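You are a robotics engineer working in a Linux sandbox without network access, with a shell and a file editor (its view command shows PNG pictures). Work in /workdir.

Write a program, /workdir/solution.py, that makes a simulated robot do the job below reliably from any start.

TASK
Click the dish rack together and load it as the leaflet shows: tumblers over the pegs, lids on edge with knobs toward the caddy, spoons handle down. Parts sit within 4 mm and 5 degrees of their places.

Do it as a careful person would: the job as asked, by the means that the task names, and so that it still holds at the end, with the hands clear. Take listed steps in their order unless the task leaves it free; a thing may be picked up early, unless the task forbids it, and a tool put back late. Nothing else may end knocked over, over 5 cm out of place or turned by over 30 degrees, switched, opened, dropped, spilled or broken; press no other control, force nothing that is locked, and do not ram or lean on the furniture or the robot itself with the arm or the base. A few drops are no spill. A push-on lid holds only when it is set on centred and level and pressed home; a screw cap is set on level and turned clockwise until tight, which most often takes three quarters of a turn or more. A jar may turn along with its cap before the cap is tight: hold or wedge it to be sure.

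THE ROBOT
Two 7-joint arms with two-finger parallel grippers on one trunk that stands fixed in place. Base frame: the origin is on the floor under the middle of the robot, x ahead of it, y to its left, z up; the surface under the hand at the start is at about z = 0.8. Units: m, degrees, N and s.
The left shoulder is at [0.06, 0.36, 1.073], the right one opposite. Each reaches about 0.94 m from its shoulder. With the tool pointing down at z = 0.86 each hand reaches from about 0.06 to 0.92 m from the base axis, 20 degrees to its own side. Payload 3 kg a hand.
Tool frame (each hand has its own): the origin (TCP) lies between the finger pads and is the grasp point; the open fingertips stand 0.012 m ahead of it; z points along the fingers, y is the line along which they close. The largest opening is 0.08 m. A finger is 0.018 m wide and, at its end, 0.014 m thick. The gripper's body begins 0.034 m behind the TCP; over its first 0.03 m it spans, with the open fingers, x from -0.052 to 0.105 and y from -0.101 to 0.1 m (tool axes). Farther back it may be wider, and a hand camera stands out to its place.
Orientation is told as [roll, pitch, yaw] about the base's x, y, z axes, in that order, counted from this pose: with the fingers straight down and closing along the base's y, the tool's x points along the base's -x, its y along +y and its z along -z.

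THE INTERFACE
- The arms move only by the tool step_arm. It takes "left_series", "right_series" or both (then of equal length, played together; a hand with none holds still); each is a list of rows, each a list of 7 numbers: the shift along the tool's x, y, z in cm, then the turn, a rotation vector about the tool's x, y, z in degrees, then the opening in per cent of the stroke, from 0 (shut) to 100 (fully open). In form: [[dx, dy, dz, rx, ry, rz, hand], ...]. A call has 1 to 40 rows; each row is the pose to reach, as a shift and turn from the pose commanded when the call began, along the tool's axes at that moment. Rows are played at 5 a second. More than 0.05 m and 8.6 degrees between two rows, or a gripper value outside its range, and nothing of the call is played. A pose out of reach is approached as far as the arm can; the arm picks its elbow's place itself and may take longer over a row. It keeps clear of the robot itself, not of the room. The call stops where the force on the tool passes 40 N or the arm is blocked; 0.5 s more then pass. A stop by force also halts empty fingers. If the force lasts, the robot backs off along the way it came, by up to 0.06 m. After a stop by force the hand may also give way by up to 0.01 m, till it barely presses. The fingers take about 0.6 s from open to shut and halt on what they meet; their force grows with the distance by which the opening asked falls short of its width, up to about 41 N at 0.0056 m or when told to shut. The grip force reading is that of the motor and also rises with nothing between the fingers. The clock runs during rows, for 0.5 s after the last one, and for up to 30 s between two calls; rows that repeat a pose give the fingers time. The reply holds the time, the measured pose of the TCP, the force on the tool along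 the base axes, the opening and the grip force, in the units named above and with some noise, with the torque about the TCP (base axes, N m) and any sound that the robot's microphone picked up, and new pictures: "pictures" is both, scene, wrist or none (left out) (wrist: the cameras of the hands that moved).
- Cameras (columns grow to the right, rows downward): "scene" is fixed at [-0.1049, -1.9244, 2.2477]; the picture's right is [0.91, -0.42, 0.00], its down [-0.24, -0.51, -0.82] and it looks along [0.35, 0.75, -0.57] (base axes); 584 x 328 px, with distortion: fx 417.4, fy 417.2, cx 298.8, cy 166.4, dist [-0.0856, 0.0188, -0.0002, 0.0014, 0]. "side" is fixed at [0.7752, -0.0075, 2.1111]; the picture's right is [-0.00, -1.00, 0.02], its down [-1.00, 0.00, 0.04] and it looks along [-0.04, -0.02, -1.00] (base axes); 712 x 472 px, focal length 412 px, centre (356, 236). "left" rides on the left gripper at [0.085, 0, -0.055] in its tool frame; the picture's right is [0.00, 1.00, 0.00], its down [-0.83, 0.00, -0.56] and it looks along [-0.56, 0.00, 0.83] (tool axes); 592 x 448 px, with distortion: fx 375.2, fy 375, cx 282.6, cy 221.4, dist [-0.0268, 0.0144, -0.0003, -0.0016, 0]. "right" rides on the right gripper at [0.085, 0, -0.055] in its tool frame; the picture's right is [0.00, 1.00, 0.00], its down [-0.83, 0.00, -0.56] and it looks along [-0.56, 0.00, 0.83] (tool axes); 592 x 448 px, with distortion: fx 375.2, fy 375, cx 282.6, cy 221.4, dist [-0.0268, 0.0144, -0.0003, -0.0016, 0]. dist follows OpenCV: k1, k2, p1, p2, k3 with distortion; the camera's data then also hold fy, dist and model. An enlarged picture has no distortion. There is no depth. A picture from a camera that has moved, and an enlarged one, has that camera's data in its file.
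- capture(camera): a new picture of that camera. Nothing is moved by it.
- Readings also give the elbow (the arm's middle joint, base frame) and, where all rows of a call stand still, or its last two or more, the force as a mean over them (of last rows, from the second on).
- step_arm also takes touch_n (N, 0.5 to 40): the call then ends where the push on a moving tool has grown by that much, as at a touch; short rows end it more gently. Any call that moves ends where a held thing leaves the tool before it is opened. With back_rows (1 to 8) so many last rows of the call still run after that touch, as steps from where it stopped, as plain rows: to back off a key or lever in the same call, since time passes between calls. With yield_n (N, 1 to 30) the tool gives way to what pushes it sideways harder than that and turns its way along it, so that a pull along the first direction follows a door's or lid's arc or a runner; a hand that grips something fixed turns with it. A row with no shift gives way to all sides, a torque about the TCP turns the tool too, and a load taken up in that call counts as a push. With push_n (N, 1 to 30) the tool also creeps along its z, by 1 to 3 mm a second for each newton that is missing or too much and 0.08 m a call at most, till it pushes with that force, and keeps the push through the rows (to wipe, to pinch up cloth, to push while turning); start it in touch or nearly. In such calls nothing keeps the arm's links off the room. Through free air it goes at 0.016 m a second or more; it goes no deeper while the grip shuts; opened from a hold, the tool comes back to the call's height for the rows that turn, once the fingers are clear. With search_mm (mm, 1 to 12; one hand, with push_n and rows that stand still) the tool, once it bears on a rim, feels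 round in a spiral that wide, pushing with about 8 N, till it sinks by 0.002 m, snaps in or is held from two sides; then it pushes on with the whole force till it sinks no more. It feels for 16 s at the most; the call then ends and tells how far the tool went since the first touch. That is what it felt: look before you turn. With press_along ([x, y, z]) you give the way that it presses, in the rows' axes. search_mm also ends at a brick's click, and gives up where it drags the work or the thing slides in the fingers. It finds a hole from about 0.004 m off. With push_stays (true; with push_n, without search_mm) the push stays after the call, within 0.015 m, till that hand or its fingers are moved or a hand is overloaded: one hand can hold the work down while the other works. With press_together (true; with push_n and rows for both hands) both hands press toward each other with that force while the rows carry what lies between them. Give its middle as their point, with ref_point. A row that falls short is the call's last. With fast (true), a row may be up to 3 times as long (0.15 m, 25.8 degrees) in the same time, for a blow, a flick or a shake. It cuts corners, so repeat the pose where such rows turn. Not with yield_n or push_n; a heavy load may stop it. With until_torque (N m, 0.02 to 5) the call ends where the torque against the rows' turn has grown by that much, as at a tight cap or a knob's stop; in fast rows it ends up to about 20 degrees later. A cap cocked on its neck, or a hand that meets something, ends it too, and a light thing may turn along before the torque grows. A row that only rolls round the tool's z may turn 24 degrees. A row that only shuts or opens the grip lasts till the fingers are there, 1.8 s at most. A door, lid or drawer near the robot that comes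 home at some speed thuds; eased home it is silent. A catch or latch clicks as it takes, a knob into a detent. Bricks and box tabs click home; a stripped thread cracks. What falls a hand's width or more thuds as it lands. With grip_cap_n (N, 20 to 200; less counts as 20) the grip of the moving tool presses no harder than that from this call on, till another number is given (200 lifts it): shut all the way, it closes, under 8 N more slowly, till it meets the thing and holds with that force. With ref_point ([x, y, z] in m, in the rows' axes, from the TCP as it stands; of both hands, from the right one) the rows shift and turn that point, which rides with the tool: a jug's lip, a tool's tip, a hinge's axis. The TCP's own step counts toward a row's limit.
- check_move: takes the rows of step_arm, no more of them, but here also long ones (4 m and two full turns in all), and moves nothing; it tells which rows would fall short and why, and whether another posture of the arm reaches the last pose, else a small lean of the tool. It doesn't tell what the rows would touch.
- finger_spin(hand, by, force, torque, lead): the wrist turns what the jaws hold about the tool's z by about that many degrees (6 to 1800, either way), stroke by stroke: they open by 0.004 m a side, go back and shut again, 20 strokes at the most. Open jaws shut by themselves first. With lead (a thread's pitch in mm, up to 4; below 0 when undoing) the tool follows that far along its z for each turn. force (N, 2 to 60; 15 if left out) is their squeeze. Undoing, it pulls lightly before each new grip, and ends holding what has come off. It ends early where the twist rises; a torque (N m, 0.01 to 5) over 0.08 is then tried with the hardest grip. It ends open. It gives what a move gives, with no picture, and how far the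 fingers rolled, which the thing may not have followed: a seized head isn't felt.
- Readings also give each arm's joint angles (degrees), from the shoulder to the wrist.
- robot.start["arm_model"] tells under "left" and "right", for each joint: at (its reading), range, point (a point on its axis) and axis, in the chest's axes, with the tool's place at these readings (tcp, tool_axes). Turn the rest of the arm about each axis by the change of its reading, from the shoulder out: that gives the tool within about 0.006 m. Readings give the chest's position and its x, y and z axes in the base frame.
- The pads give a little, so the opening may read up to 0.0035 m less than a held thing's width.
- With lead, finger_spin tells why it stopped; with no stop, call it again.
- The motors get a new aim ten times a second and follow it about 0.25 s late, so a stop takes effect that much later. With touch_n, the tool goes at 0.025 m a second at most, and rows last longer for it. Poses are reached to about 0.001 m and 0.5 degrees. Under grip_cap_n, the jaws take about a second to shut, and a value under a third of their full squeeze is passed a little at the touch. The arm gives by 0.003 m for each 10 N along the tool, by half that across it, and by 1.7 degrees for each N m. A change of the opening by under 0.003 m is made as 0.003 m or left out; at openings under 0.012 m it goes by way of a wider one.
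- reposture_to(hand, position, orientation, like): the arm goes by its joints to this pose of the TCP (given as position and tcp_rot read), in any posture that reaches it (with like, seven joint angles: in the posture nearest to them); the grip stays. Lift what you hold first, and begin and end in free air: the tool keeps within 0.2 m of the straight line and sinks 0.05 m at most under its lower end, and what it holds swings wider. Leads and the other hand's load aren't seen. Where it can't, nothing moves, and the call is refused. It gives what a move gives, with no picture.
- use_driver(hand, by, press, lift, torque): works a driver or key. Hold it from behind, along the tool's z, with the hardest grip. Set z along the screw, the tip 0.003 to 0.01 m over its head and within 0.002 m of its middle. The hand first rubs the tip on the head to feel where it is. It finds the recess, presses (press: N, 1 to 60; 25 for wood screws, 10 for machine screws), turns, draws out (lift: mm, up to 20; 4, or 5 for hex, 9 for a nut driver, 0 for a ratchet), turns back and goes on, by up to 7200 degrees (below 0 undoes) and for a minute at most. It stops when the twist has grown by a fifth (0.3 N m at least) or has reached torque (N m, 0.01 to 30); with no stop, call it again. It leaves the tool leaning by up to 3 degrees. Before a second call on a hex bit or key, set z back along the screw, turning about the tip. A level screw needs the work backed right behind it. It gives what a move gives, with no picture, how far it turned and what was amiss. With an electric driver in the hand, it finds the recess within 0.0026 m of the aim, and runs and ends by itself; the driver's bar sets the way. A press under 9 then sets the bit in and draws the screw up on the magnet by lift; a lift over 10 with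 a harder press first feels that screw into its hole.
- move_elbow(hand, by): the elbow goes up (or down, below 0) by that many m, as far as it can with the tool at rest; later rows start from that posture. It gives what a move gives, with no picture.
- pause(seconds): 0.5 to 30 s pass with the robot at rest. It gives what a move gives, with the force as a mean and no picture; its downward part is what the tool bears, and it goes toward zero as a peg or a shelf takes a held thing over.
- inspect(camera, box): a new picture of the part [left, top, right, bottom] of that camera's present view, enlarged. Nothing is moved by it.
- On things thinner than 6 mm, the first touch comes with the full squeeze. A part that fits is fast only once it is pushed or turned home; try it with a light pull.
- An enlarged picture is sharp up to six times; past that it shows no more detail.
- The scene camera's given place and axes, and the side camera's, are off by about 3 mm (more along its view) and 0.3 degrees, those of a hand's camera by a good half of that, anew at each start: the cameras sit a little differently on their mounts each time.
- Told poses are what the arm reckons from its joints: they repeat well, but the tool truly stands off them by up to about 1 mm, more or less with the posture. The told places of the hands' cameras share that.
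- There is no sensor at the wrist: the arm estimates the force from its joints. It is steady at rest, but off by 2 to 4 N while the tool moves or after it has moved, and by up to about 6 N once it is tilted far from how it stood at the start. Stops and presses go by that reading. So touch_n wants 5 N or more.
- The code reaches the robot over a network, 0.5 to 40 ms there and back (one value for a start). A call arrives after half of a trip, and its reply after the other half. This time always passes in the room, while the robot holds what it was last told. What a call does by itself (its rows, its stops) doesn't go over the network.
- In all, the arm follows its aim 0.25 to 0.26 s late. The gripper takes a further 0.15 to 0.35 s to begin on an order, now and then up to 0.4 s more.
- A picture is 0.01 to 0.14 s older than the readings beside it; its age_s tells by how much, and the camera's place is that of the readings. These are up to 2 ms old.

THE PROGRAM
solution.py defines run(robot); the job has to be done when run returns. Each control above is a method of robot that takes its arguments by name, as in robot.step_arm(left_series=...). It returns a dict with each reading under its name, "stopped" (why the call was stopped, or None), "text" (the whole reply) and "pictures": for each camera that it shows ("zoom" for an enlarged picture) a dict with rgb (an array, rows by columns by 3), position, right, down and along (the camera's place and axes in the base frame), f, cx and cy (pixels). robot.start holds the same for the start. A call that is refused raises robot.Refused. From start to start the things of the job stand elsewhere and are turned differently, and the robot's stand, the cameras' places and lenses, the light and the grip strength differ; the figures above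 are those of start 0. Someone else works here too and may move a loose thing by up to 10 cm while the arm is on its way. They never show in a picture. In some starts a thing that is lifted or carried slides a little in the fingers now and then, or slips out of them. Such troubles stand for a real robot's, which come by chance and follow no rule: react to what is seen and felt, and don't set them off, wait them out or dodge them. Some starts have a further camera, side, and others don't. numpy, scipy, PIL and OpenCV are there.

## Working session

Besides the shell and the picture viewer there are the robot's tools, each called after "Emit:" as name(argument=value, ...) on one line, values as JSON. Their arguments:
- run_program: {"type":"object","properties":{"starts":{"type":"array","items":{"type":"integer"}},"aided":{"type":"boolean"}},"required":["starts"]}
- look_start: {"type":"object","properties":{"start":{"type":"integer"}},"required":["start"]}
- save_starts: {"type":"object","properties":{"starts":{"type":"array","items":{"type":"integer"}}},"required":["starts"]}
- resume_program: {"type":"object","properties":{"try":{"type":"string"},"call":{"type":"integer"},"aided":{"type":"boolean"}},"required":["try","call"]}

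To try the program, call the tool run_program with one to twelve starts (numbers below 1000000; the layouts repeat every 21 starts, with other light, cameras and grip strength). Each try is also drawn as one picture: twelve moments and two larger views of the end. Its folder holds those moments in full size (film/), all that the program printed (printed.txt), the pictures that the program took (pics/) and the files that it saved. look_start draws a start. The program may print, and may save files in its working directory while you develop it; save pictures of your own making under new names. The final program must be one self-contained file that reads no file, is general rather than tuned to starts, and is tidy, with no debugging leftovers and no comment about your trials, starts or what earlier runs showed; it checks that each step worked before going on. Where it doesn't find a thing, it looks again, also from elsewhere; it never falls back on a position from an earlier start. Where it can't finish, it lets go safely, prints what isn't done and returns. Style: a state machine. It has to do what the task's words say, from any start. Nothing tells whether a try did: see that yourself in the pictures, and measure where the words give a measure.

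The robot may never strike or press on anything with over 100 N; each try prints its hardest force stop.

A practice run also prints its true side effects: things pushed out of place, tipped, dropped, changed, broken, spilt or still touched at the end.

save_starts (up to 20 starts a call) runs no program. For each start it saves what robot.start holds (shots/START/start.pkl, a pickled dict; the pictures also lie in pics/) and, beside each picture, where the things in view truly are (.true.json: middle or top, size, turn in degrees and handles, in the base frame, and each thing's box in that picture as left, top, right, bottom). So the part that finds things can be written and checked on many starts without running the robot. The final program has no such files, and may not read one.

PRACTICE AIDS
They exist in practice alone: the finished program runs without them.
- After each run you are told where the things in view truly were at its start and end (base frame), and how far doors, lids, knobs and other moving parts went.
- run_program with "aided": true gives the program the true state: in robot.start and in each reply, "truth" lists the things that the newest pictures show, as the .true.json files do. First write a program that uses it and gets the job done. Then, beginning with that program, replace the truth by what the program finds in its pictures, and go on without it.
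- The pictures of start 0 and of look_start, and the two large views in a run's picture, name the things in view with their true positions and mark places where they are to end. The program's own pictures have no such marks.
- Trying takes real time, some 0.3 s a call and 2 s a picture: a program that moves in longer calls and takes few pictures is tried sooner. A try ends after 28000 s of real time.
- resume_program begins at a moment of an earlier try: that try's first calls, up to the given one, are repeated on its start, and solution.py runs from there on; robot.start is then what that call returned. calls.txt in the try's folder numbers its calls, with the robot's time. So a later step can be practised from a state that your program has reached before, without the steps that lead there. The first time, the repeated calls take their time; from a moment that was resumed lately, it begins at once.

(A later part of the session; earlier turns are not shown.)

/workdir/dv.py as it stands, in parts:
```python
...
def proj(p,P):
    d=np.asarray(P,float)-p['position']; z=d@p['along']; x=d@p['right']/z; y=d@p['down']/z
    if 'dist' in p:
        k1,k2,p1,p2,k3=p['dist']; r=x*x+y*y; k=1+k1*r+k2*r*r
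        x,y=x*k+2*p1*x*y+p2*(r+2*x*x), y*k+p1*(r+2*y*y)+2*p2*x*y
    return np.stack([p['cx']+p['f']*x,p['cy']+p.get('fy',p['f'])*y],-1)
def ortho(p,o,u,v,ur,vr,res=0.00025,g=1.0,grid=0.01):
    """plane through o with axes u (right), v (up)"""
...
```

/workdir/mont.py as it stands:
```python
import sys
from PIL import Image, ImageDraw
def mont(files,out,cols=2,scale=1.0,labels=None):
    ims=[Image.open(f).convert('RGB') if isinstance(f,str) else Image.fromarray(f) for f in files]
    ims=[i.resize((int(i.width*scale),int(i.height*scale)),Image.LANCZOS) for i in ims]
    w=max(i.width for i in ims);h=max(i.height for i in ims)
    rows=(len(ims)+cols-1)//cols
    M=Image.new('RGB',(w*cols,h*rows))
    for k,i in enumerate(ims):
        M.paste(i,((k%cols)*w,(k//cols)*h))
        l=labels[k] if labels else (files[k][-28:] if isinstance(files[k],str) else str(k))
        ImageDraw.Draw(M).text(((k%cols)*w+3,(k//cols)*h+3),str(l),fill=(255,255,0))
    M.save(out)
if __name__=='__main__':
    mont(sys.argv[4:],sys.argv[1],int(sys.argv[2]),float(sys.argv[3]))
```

View /workdir/v/a.png

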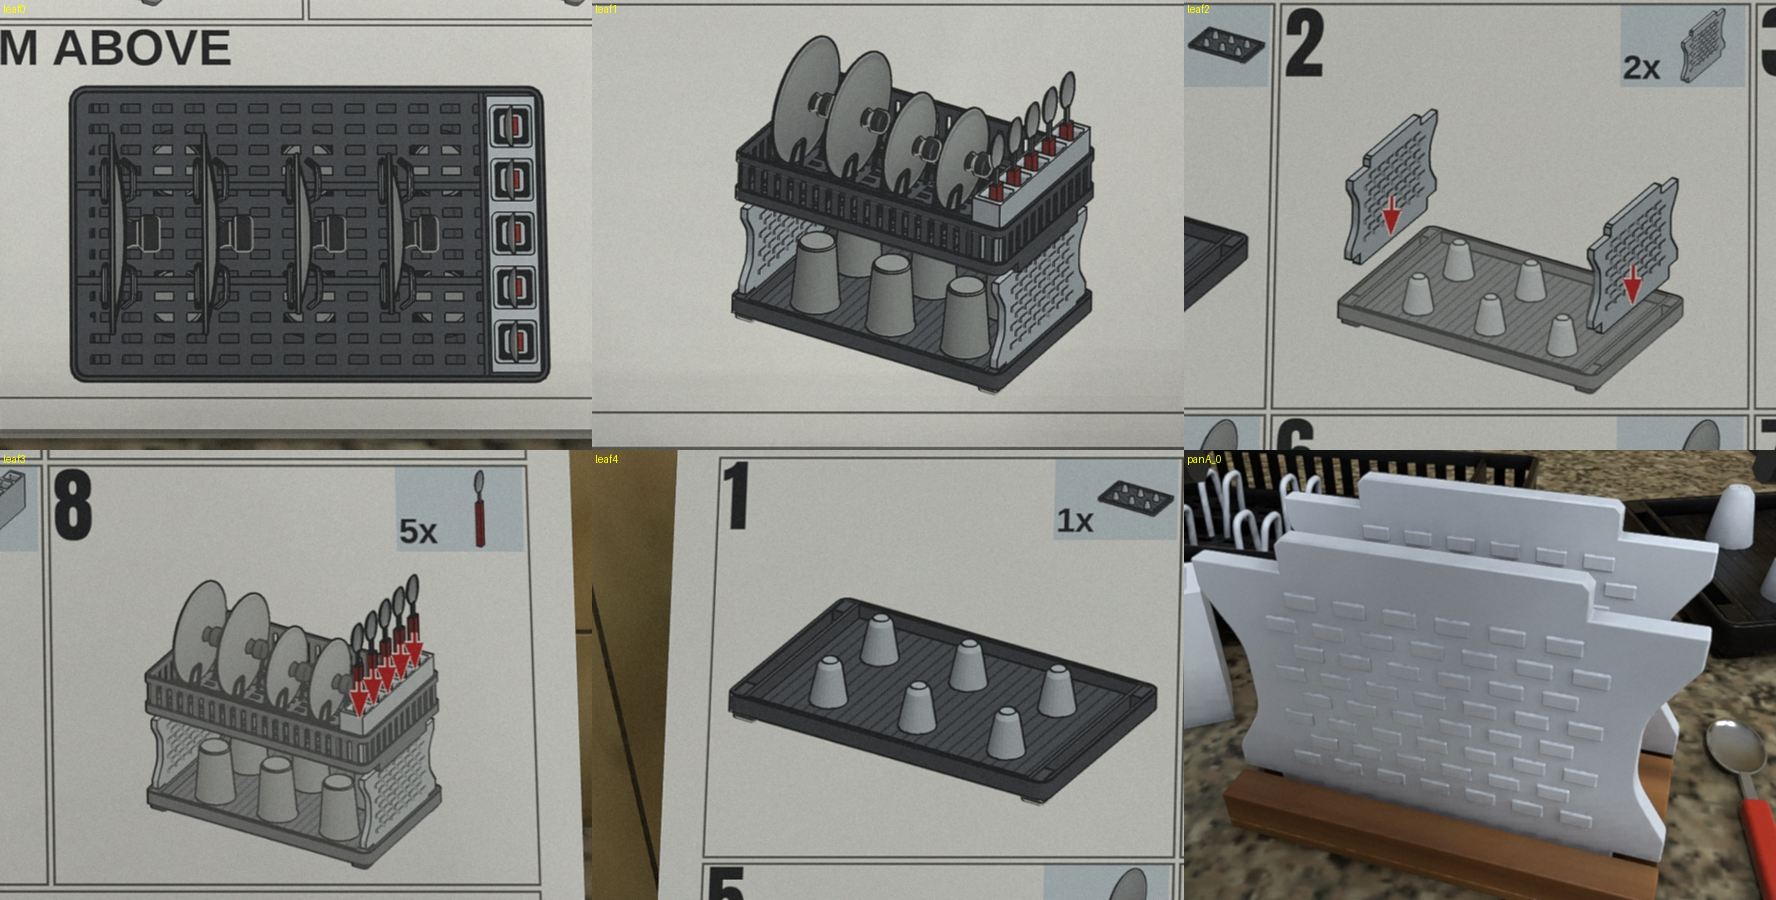

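View /workdir/v/b.png

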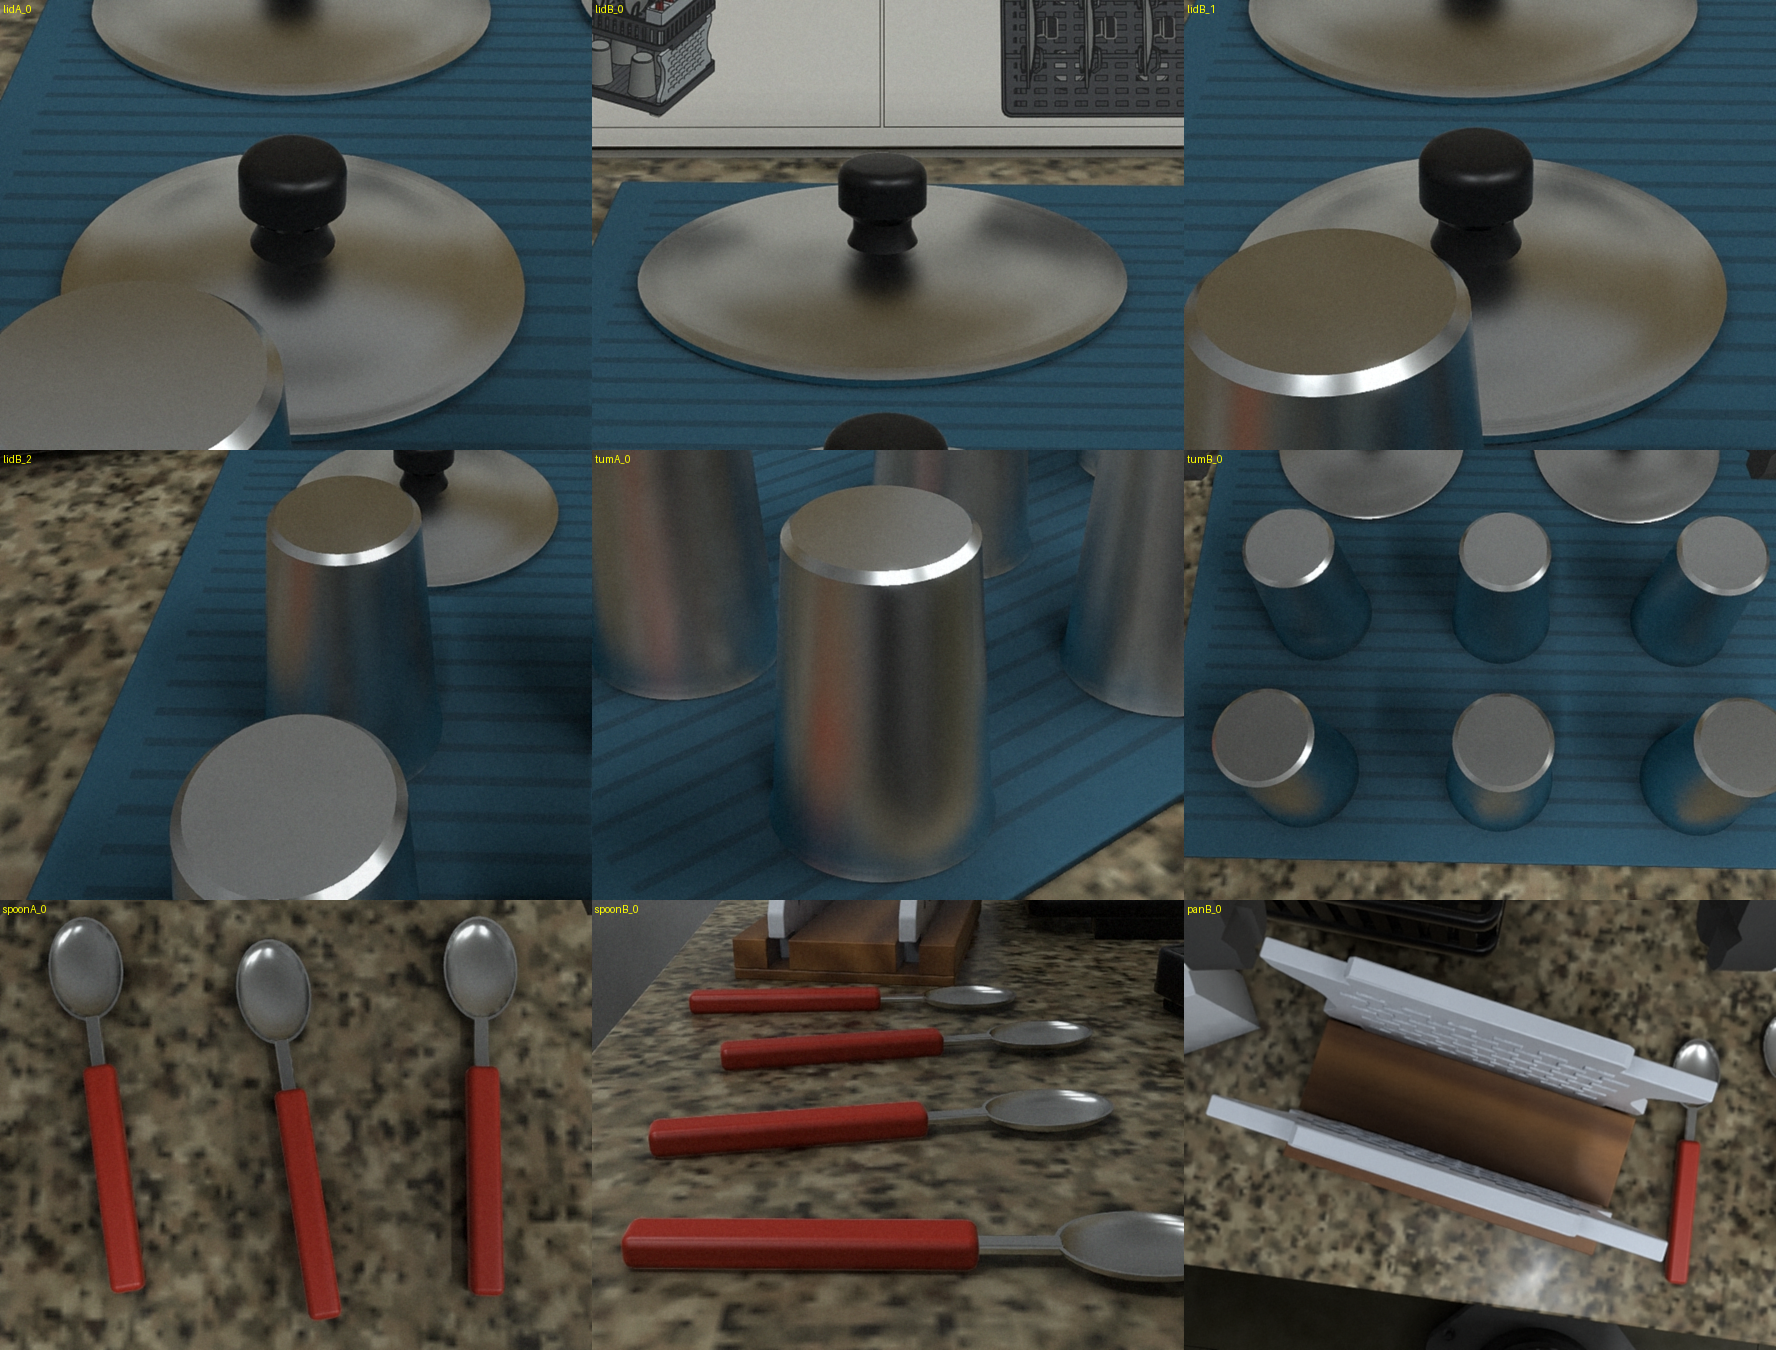

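View /workdir/v/c.png

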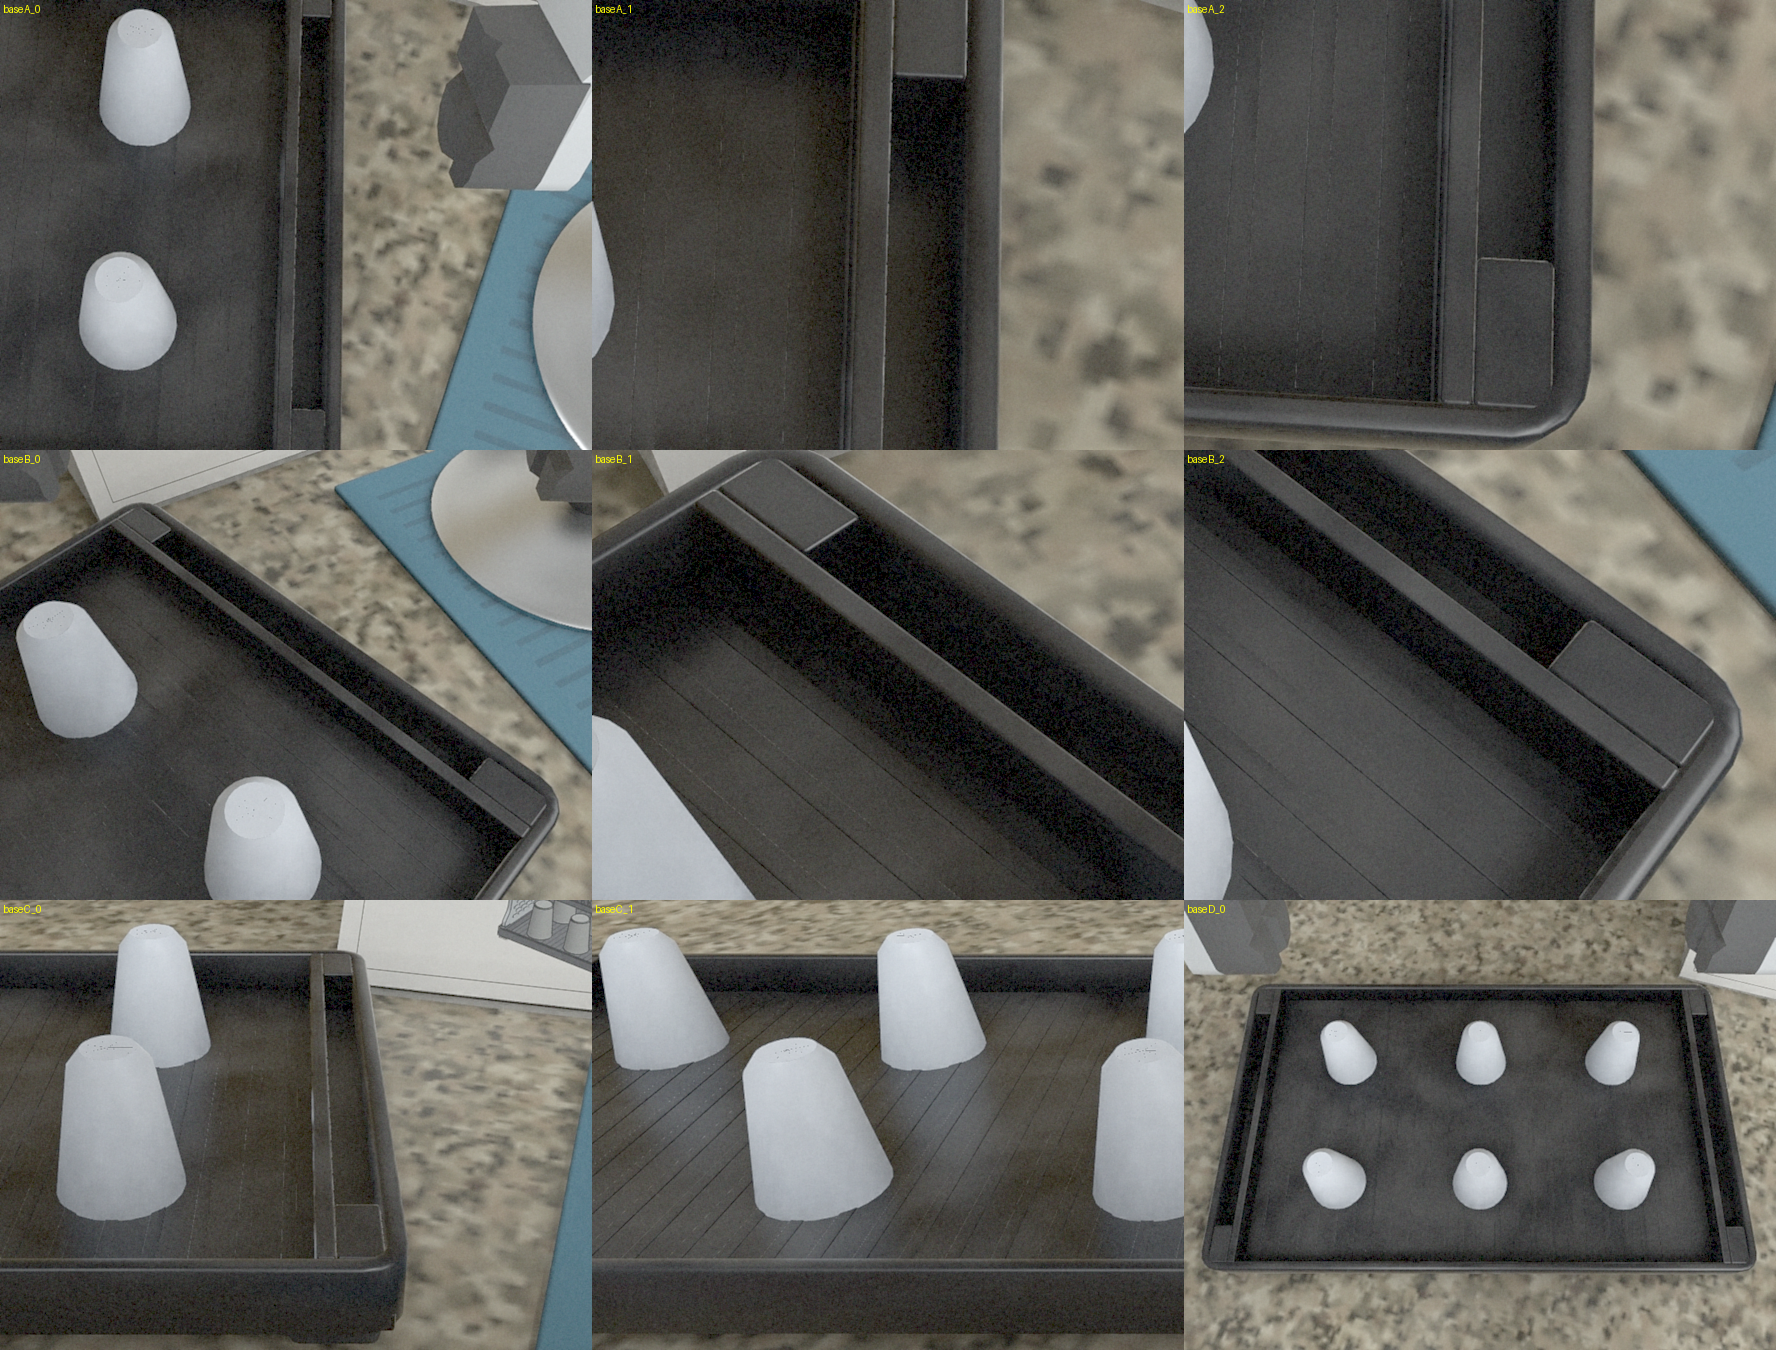

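View /workdir/v/d.png

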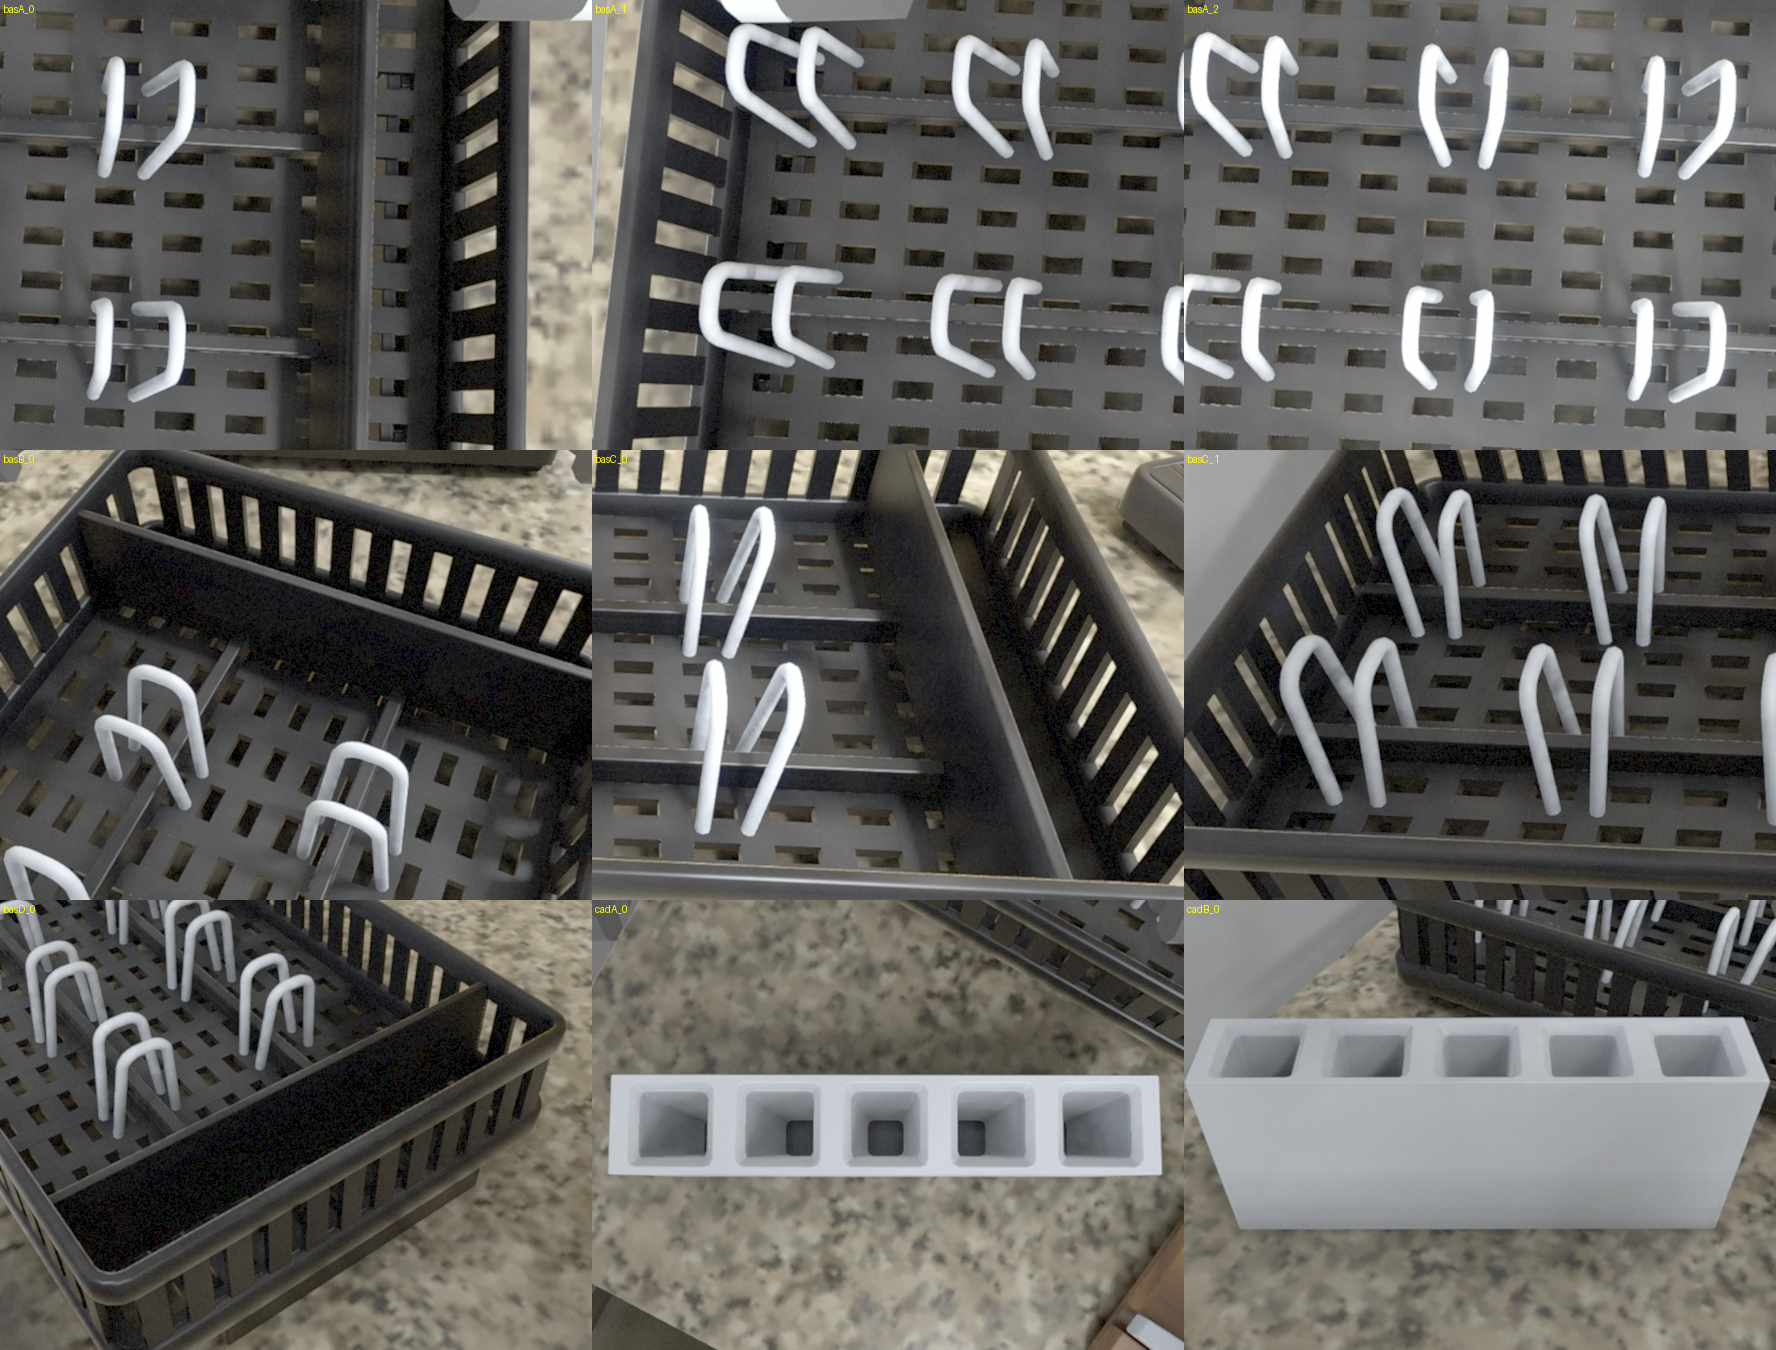

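```bash
cd /workdir; cat > cal.py <<'E'
from dv import *
from scipy.optimize import least_squares
from scipy.spatial.transform import Rotation as Rot
def Rc(p): return np.stack([p['right'],p['down'],p['along']],1)
def rays(p,uv):
    K=np.array([[p['f'],0,p['cx']],[0,p.get('fy',p['f']),p['cy']],[0,0,1]])
    n=cv2.undistortPoints(np.asarray(uv,float).reshape(-1,1,2),K,np.array(p.get('dist',np.zeros(5)),float)).reshape(-1,2)
    return np.c_[n,np.ones(len(n))]
def fix(p,x):
    q=dict(p); R=Rc(p); q['position']=p['position']+R@x[:3]; R=R@Rot.from_rotvec(x[3:6]).as_matrix()
    q['right'],q['down'],q['along']=R.T; return q
def hit(p,r,z):
    d=r@Rc(p).T; t=(z-p['position'][2])/d[:,2]; return p['position']+d*t[:,None]
def feats(p):
    # features in an ortho view of the table
    res=0.001; 
    a=np.arange(0.38,1.25,res); b=np.arange(-0.8,0.7,res); A,B=np.meshgrid(a,b,indexing='ij')
    P=np.stack([A,B,np.full_like(A,0.8)],-1); d=P-p['position']; 
    uv=proj(p,P).astype(np.float32); H,W=p['rgb'].shape[:2]
    ok=(d@p['along']>0.7*np.linalg.norm(d,axis=-1))&(uv[...,0]>3)&(uv[...,0]<W-3)&(uv[...,1]>3)&(uv[...,1]<H-3)&(np.linalg.norm(d,axis=-1)<0.65)
    g=cv2.remap(cv2.cvtColor(p['rgb'],cv2.COLOR_RGB2GRAY),uv[...,0],uv[...,1],cv2.INTER_CUBIC)
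    return g,ok
def match(p,q,fp,fq):
    g,o=fp;h,k=fq; m=cv2.erode((o&k).astype(np.uint8),np.ones((41,41)))
    out=[]
    for i in range(30,g.shape[0]-30,25):
        for j in range(30,g.shape[1]-30,25):
            if not m[i,j]: continue
            t=g[i-15:i+16,j-15:j+16]; s=h[i-23:i+24,j-23:j+24]
            r=cv2.matchTemplate(s,t,cv2.TM_CCOEFF_NORMED); _,mx,_,(x,y)=cv2.minMaxLoc(r)
            if mx<0.8 or not(0<x<16 and 0<y<16): continue
            if min(2*mx-r[y,x-1]-r[y,x+1],2*mx-r[y-1,x]-r[y+1,x])<0.04: continue
            dx=0.5*(r[y,x+1]-r[y,x-1])/(2*mx-r[y,x-1]-r[y,x+1]); dy=0.5*(r[y+1,x]-r[y-1,x])/(2*mx-r[y-1,x]-r[y+1,x])
            out.append([0.38+i*.001,-0.8+j*.001,0.38+(i+y-8+dy)*.001,-0.8+(j+x-8+dx)*.001])
    return np.array(out).reshape(-1,4)
def calib(pics):
    F=[feats(p) for p in pics]; M=[]
    for i in range(len(pics)):
        for j in range(i):
            m=match(pics[i],pics[j],F[i],F[j])
            if len(m)>=8:
                ra=(np.c_[m[:,:2],np.full(len(m),0.8)]-pics[i]['position'])@Rc(pics[i]); rb=(np.c_[m[:,2:],np.full(len(m),0.8)]-pics[j]['position'])@Rc(pics[j])
                M.append((i,j,ra,rb))
    def res(x): return np.concatenate([(hit(fix(pics[i],x),ra,0.8+x[6])-hit(fix(pics[j],x),rb,0.8+x[6]))[:,:2].ravel()*1000 for i,j,ra,rb in M])
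    r0=res(np.zeros(7)); s=least_squares(res,np.zeros(7),loss='soft_l1',f_scale=0.3,x_scale=0.001)
    print('pairs',[(i,j,len(a)) for i,j,a,b in M],'rms',np.median(abs(r0)),np.median(abs(s.fun)),'x',np.round(s.x[:3]*1000,2),np.round(np.degrees(s.x[3:6]),3),'dz',s.x[6]*1000)
    for i,j,ra,rb in M:
        print(i,j,np.round(np.median((hit(fix(pics[i],s.x),ra,0.8+s.x[6])-hit(fix(pics[j],s.x),rb,0.8+s.x[6]))[:,:2],0)*1000,2),end='; ')
    print()
    return s.x
if __name__=='__main__':
    D=pickle.load(open('runs/006_start3/D.pkl','rb'))
    Rn=['lidA','tumA','tumB','spoonA','spoonB','baseA','baseB','baseC','baseD']; Ln=['basA','basB','basC','basD','cadA','cadB','panA','panB']
    xr=calib([D[n] for n in Rn]); xl=calib([D[n] for n in Ln])
    E={k:fix(p,xl if k.split('_')[0] in Ln else xr) for k,p in D.items()}
    pickle.dump(E,open('E3.pkl','wb'))
E
python3 cal.py
```

```text
pairs [(1, 0, 24), (2, 0, 26), (2, 1, 52), (3, 1, 19), (3, 2, 24), (4, 1, 10), (4, 2, 21), (4, 3, 70), (5, 0, 28), (5, 1, 15), (5, 2, 14), (5, 3, 20), (5, 4, 15), (6, 0, 12), (6, 5, 12), (7, 0, 36), (7, 1, 12), (7, 2, 13), (7, 5, 39), (7, 6, 19), (8, 0, 23), (8, 1, 8), (8, 2, 9), (8, 3, 26), (8, 4, 20), (8, 5, 44), (8, 6, 37), (8, 7, 49)] rms 1.5442093195153772 0.6898871289609532 x [-0.1  -0.97 -0.14] [-0.251  0.031  0.326] dz 0.6506405300790548
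1 0 [-0.26  1.43]; 2 0 [ 0.62 -0.29]; 2 1 [ 1.03 -1.67]; 3 1 [ 0.87 -0.79]; 3 2 [-0.37  0.65]; 4 1 [ 0.7  -1.14]; 4 2 [-0.5   0.15]; 4 3 [-0.42 -0.16]; 5 0 [ 0.26 -0.73]; 5 1 [ 0.49 -1.89]; 5 2 [-0.65 -0.23]; 5 3 [-0.38 -0.22]; 5 4 [ 0.09 -0.29]; 6 0 [ 0.47 -0.39]; 6 5 [0.05 0.74]; 7 0 [1.69 1.32]; 7 1 [ 1.57 -0.04]; 7 2 [0.84 2.06]; 7 5 [1.44 2.34]; 7 6 [1.55 1.96]; 8 0 [-0.16 -0.12]; 8 1 [ 0.22 -1.16]; 8 2 [-0.92  0.32]; 8 3 [-0.66  0.2 ]; 8 4 [-0.11  0.1 ]; 8 5 [-0.23  0.62]; 8 6 [-1.47 -0.05]; 8 7 [-2.44 -1.96]; 
pairs [(1, 0, 15), (2, 1, 10), (3, 0, 19), (3, 1, 27), (3, 2, 31), (4, 0, 17), (4, 2, 11), (4, 3, 11), (5, 4, 36), (6, 4, 18), (6, 5, 17), (7, 0, 16), (7, 3, 14), (7, 4, 21), (7, 5, 20), (7, 6, 41)] rms 0.6153706042343193 0.16285743851782164 x [0.49 0.34 1.29] [ 0.073 -0.208  0.142] dz -0.17408623610558718
1 0 [-0.06  0.73]; 2 1 [-0.35 -0.54]; 3 0 [-0.03  0.23]; 3 1 [-0.26 -0.21]; 3 2 [0.02 0.35]; 4 0 [0.02 0.08]; 4 2 [0.08 0.16]; 4 3 [0.06 0.04]; 5 4 [-0.17 -0.13]; 6 4 [-0.18  0.04]; 6 5 [-0.09  0.13]; 7 0 [ 0.01 -0.03]; 7 3 [-0.02 -0.13]; 7 4 [-0.43 -0.31]; 7 5 [-0.22 -0.16]; 7 6 [-0.06 -0.25]; 
```

```bash
cd /workdir; cat > m1.py <<'E'
from dv import *
from cal import rays,Rc,hit
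D=pickle.load(open('E3.pkl','rb'))
def tri(obs,rot=True):
    A=np.zeros((3,3));b=np.zeros(3);L=[]
    for n,(u,v) in obs:
        p=D[n]
        if rot: u,v=591-u,447-v
        d=Rc(p)@rays(p,[u,v])[0]; d/=np.linalg.norm(d); M=np.eye(3)-np.outer(d,d); A+=M;b+=M@p['position'];L.append((M,p['position']))
    X=np.linalg.solve(A,b); return X,max(np.linalg.norm(M@(X-c)) for M,c in L)
def at(n,uv,z):
    p=D[n]; return hit(p,rays(p,[591-uv[0],447-uv[1]]),z)[0]
def frame(c,yaw):
    a=np.radians(yaw); R=np.array([[np.cos(a),-np.sin(a),0],[np.sin(a),np.cos(a),0],[0,0,1]]); o=np.array([*c,0.8])
    return o,R,(lambda X:np.round((X-o)@R*1000,1))
if __name__=='__main__':
    o,R,L=frame([0.797,-0.098],17)
    for name,obs in dict(
      slot_far_in=[('baseA_1',(895-592,76)),('baseB_1',(805-592,550-450))],
      slot_far_out=[('baseA_1',(966-592,78)),('baseB_1',(858-592,519-450))],
      slot_near_in=[('baseA_2',(1480-1184,258)),('baseB_2',(1549-1184,667-450))],
      slot_near_out=[('baseA_2',(1553-1184,263)),('baseB_2',(1591-1184,620-450))],
      wall_end=[('baseA_2',(1444-1184,402)),('baseB_2',(1663-1184,790-450))],
      pegtop=[('baseA_0',(119,280)),('baseB_0',(254,809-450))],
      pegtop2=[('baseA_0',(139,30)),('baseB_0',(49,620-450))],
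      ).items():
        X,e=tri(obs); print(name,L(X),round(e*1000,2))
    ims=[ortho(D['baseD_0'],o+[0,0,0.026],-R[:,1],R[:,0],(-0.19,0.19),(-0.12,0.12),0.0004,0.5),ortho(D['baseA_0'],o+[0,0,0.026],-R[:,1],R[:,0],(0.06,0.19),(-0.12,0.12),0.0004,0.5)]
    o,R,L=frame([0.726,0.358],-3)
    ims+=[ortho(D['basA'],o+[0,0,0.073],-R[:,1],R[:,0],(-0.19,0.19),(-0.12,0.12),0.0004,0.5),ortho(D['basA_0'],o+[0,0,0.073],-R[:,1],R[:,0],(0.0,0.19),(-0.12,0.12),0.0004,0.5)]
    mont(ims,'v/a.png',2)
E
python3 m1.py
```

```text
slot_far_in [  84.6 -164.1   29.2] 0.48
slot_far_out [  86.2 -176.2   27.2] 0.29
slot_near_in [ -80.8 -163.1   27.9] 0.03
slot_near_out [ -81.  -174.5   27.8] 0.1
wall_end [-103.9 -157.9   27.9] 0.14
pegtop [ -46.3 -100.2   56.5] 0.23
pegtop2 [  50.6 -100.6   57.6] 0.47
```

View /workdir/v/a.png

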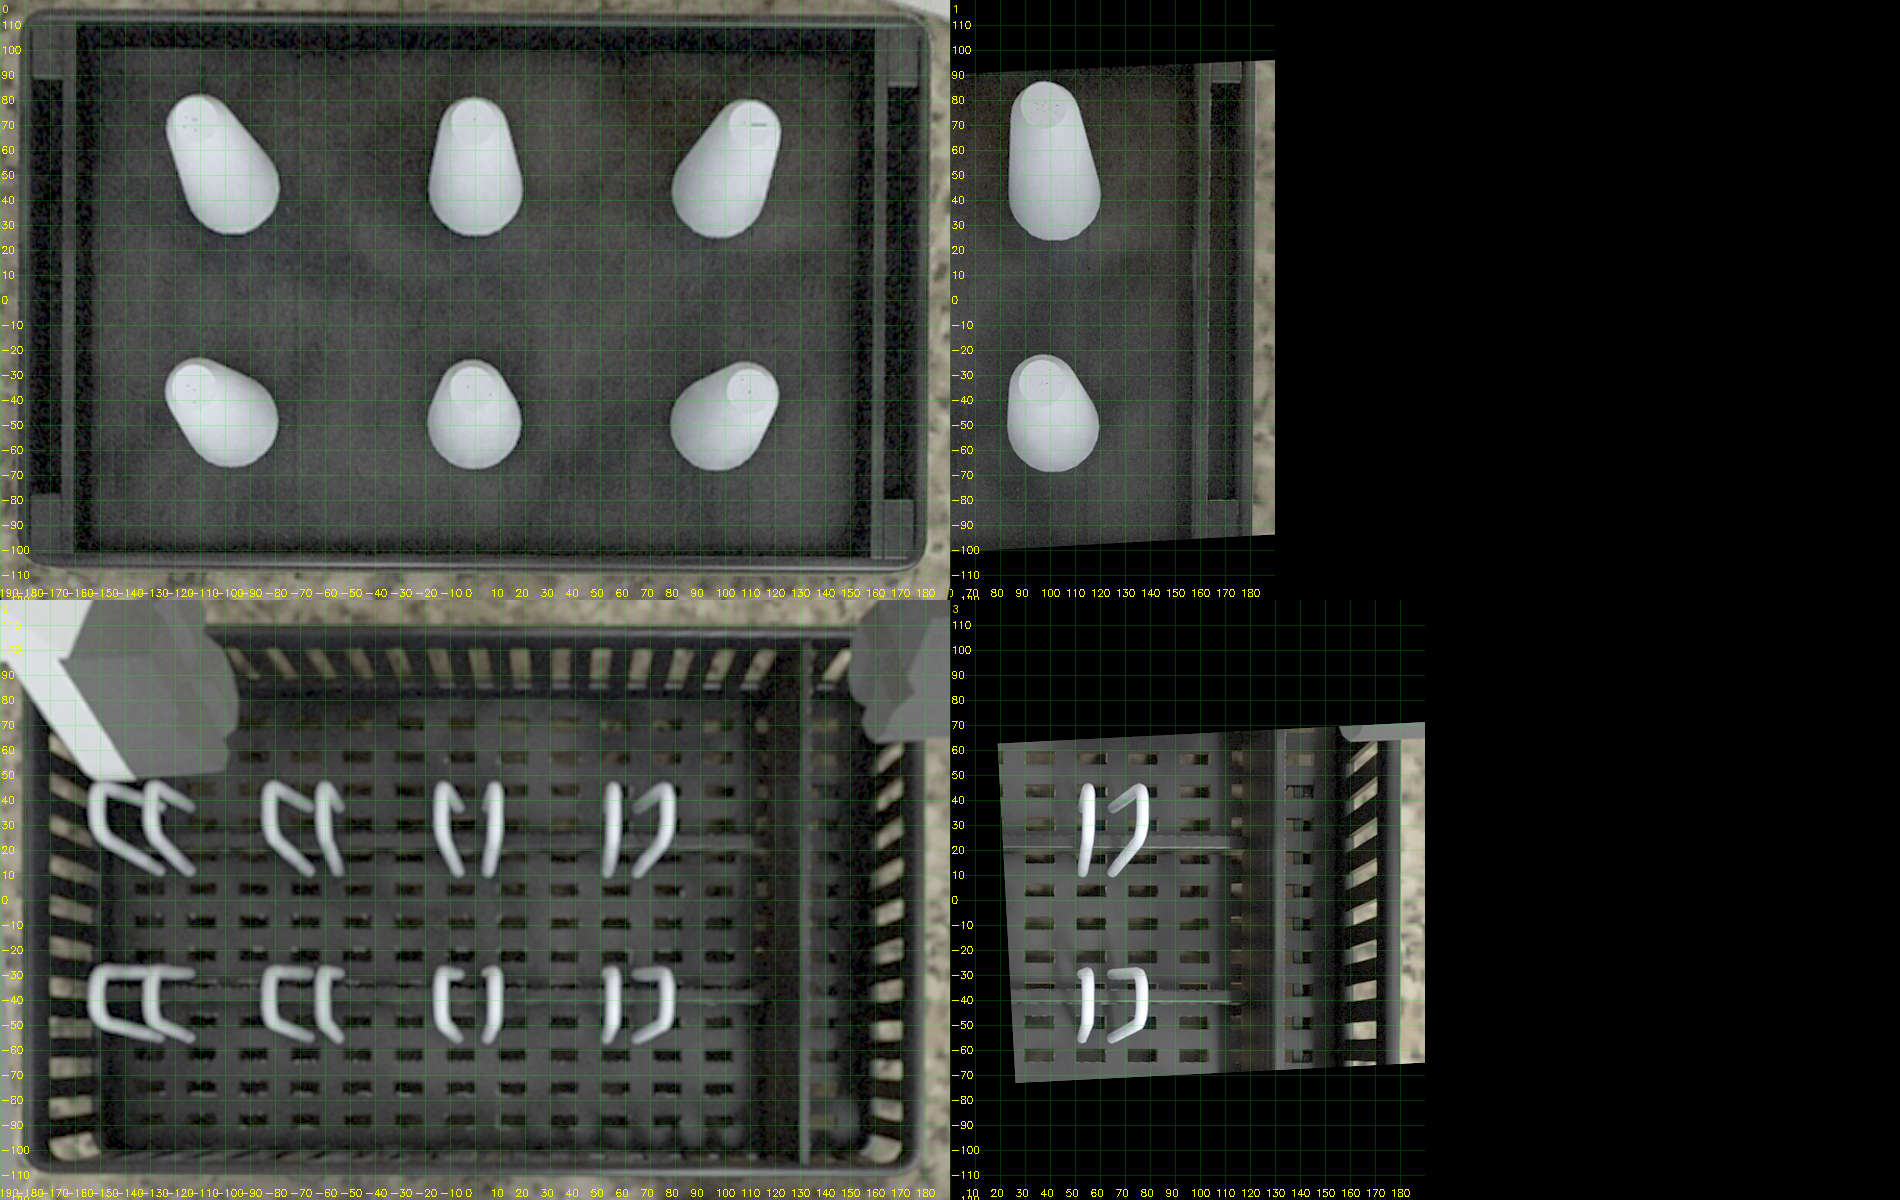

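```bash
cd /workdir; cat > m2.py <<'E'
from m1 import *
a,e=tri([('panA_0',(1193-1184,561-450)),('panB_0',(1207-1184,1114-900))]); b,e2=tri([('panA_0',(1709-1184,641-450)),('panB_0',(1662-1184,1261-900))])
print(a,e,b,e2,np.linalg.norm(a-b))
a2,e=tri([('panA_0',(1718-1184,552-450)),('panB_0',(1712-1184,1101-900))]); print(a2,e)
u=(b-a); u[2]=0; u/=np.linalg.norm(u); n=np.array([-u[1],u[0],0]); o=(a+b)/2; o[2]=0.8
print('u',u,'o',o,'second',(a2-o)@n,(a2-o)@u)
ims=[ortho(D['panA_0'],o,u,[0,0,1],(-0.12,0.12),(0,0.17),0.00027,0.8), ortho(D['panB_0'],o+[0,0,a[2]-0.8],u,n,(-0.12,0.12),(-0.03,0.1),0.00027,0.8)]
ims+=[ortho(D['lidB_0'],[0.856,-0.43,0.8],[0,-1,0],[0,0,1],(-0.08,0.08),(-0.01,0.05),0.00018,0.6),ortho(D['spoonA_0'],[0.526,-0.021,0.809],[np.cos(0.1745),np.sin(0.1745),0],[-np.sin(0.1745),np.cos(0.1745),0],(-0.09,0.09),(-0.03,0.03),0.0002,0.7)]
mont(ims,'v/a.png',2)
o,R,L=frame([0.726,0.358],-3)
for name,obs in dict(
  foot1=[('basA_0',(104,176)),('basC_0',(690-592,655-450))],
  foot2=[('basA_0',(143,178)),('basC_0',(729-592,656-450))],
  foot3=[('basA_0',(93,397)),('basC_0',(702-592,832-450))],
  foot4=[('basA_0',(133,400)),('basC_0',(748-592,834-450))],
  foot5=[('basA_1',(812-592,146)),('basC_1',(1419-1184,635-450))],
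  foot6=[('basA_1',(852-592,148)),('basC_1',(1456-1184,637-450))],
  foot7=[('basA_1',(1010-592,155)),('basC_1',(1606-1184,642-450))],
  foot8=[('basA_1',(1047-592,157)),('basC_1',(1643-1184,644-450))],
  railend=[('basA_0',(315,348)),('basC_0',(938-592,765-450))],
  div=[('basB_0',(80,515-450)),('basD_0',(485,988-900))],
  ).items():
    X,e=tri(obs); print(name,L(X),round(e*1000,2))
E
python3 m2.py
```

```text
[0.48674602 0.2926301  0.93224393] 0.00022473582804533447 [0.45236908 0.09653499 0.93305306] 0.00035553356843335654 0.19908721605640017
[0.52145279 0.08402342 0.93300794] 0.0001653912952105026
u [-0.17267418 -0.984979    0.        ] o [0.46955755 0.19458254 0.8       ] second 0.07020643268600366 0.0999374480611499
foot1 [ 21.1 -56.5  18.9] 0.03
foot2 [ 21.  -70.3  19.2] 0.13
foot3 [-56.6 -56.   18.5] 0.07
foot4 [-56.9 -69.9  18.9] 0.0
foot5 [ 21.7 152.9  19.2] 0.12
foot6 [ 21.8 139.   18.7] 0.04
foot7 [22.1 83.  18.6] 0.29
foot8 [22.1 69.6 18.4] 0.02
railend [ -36.6 -128.7   31.2] 0.2
div [ 105.1 -133.3   66.5] 0.6
```

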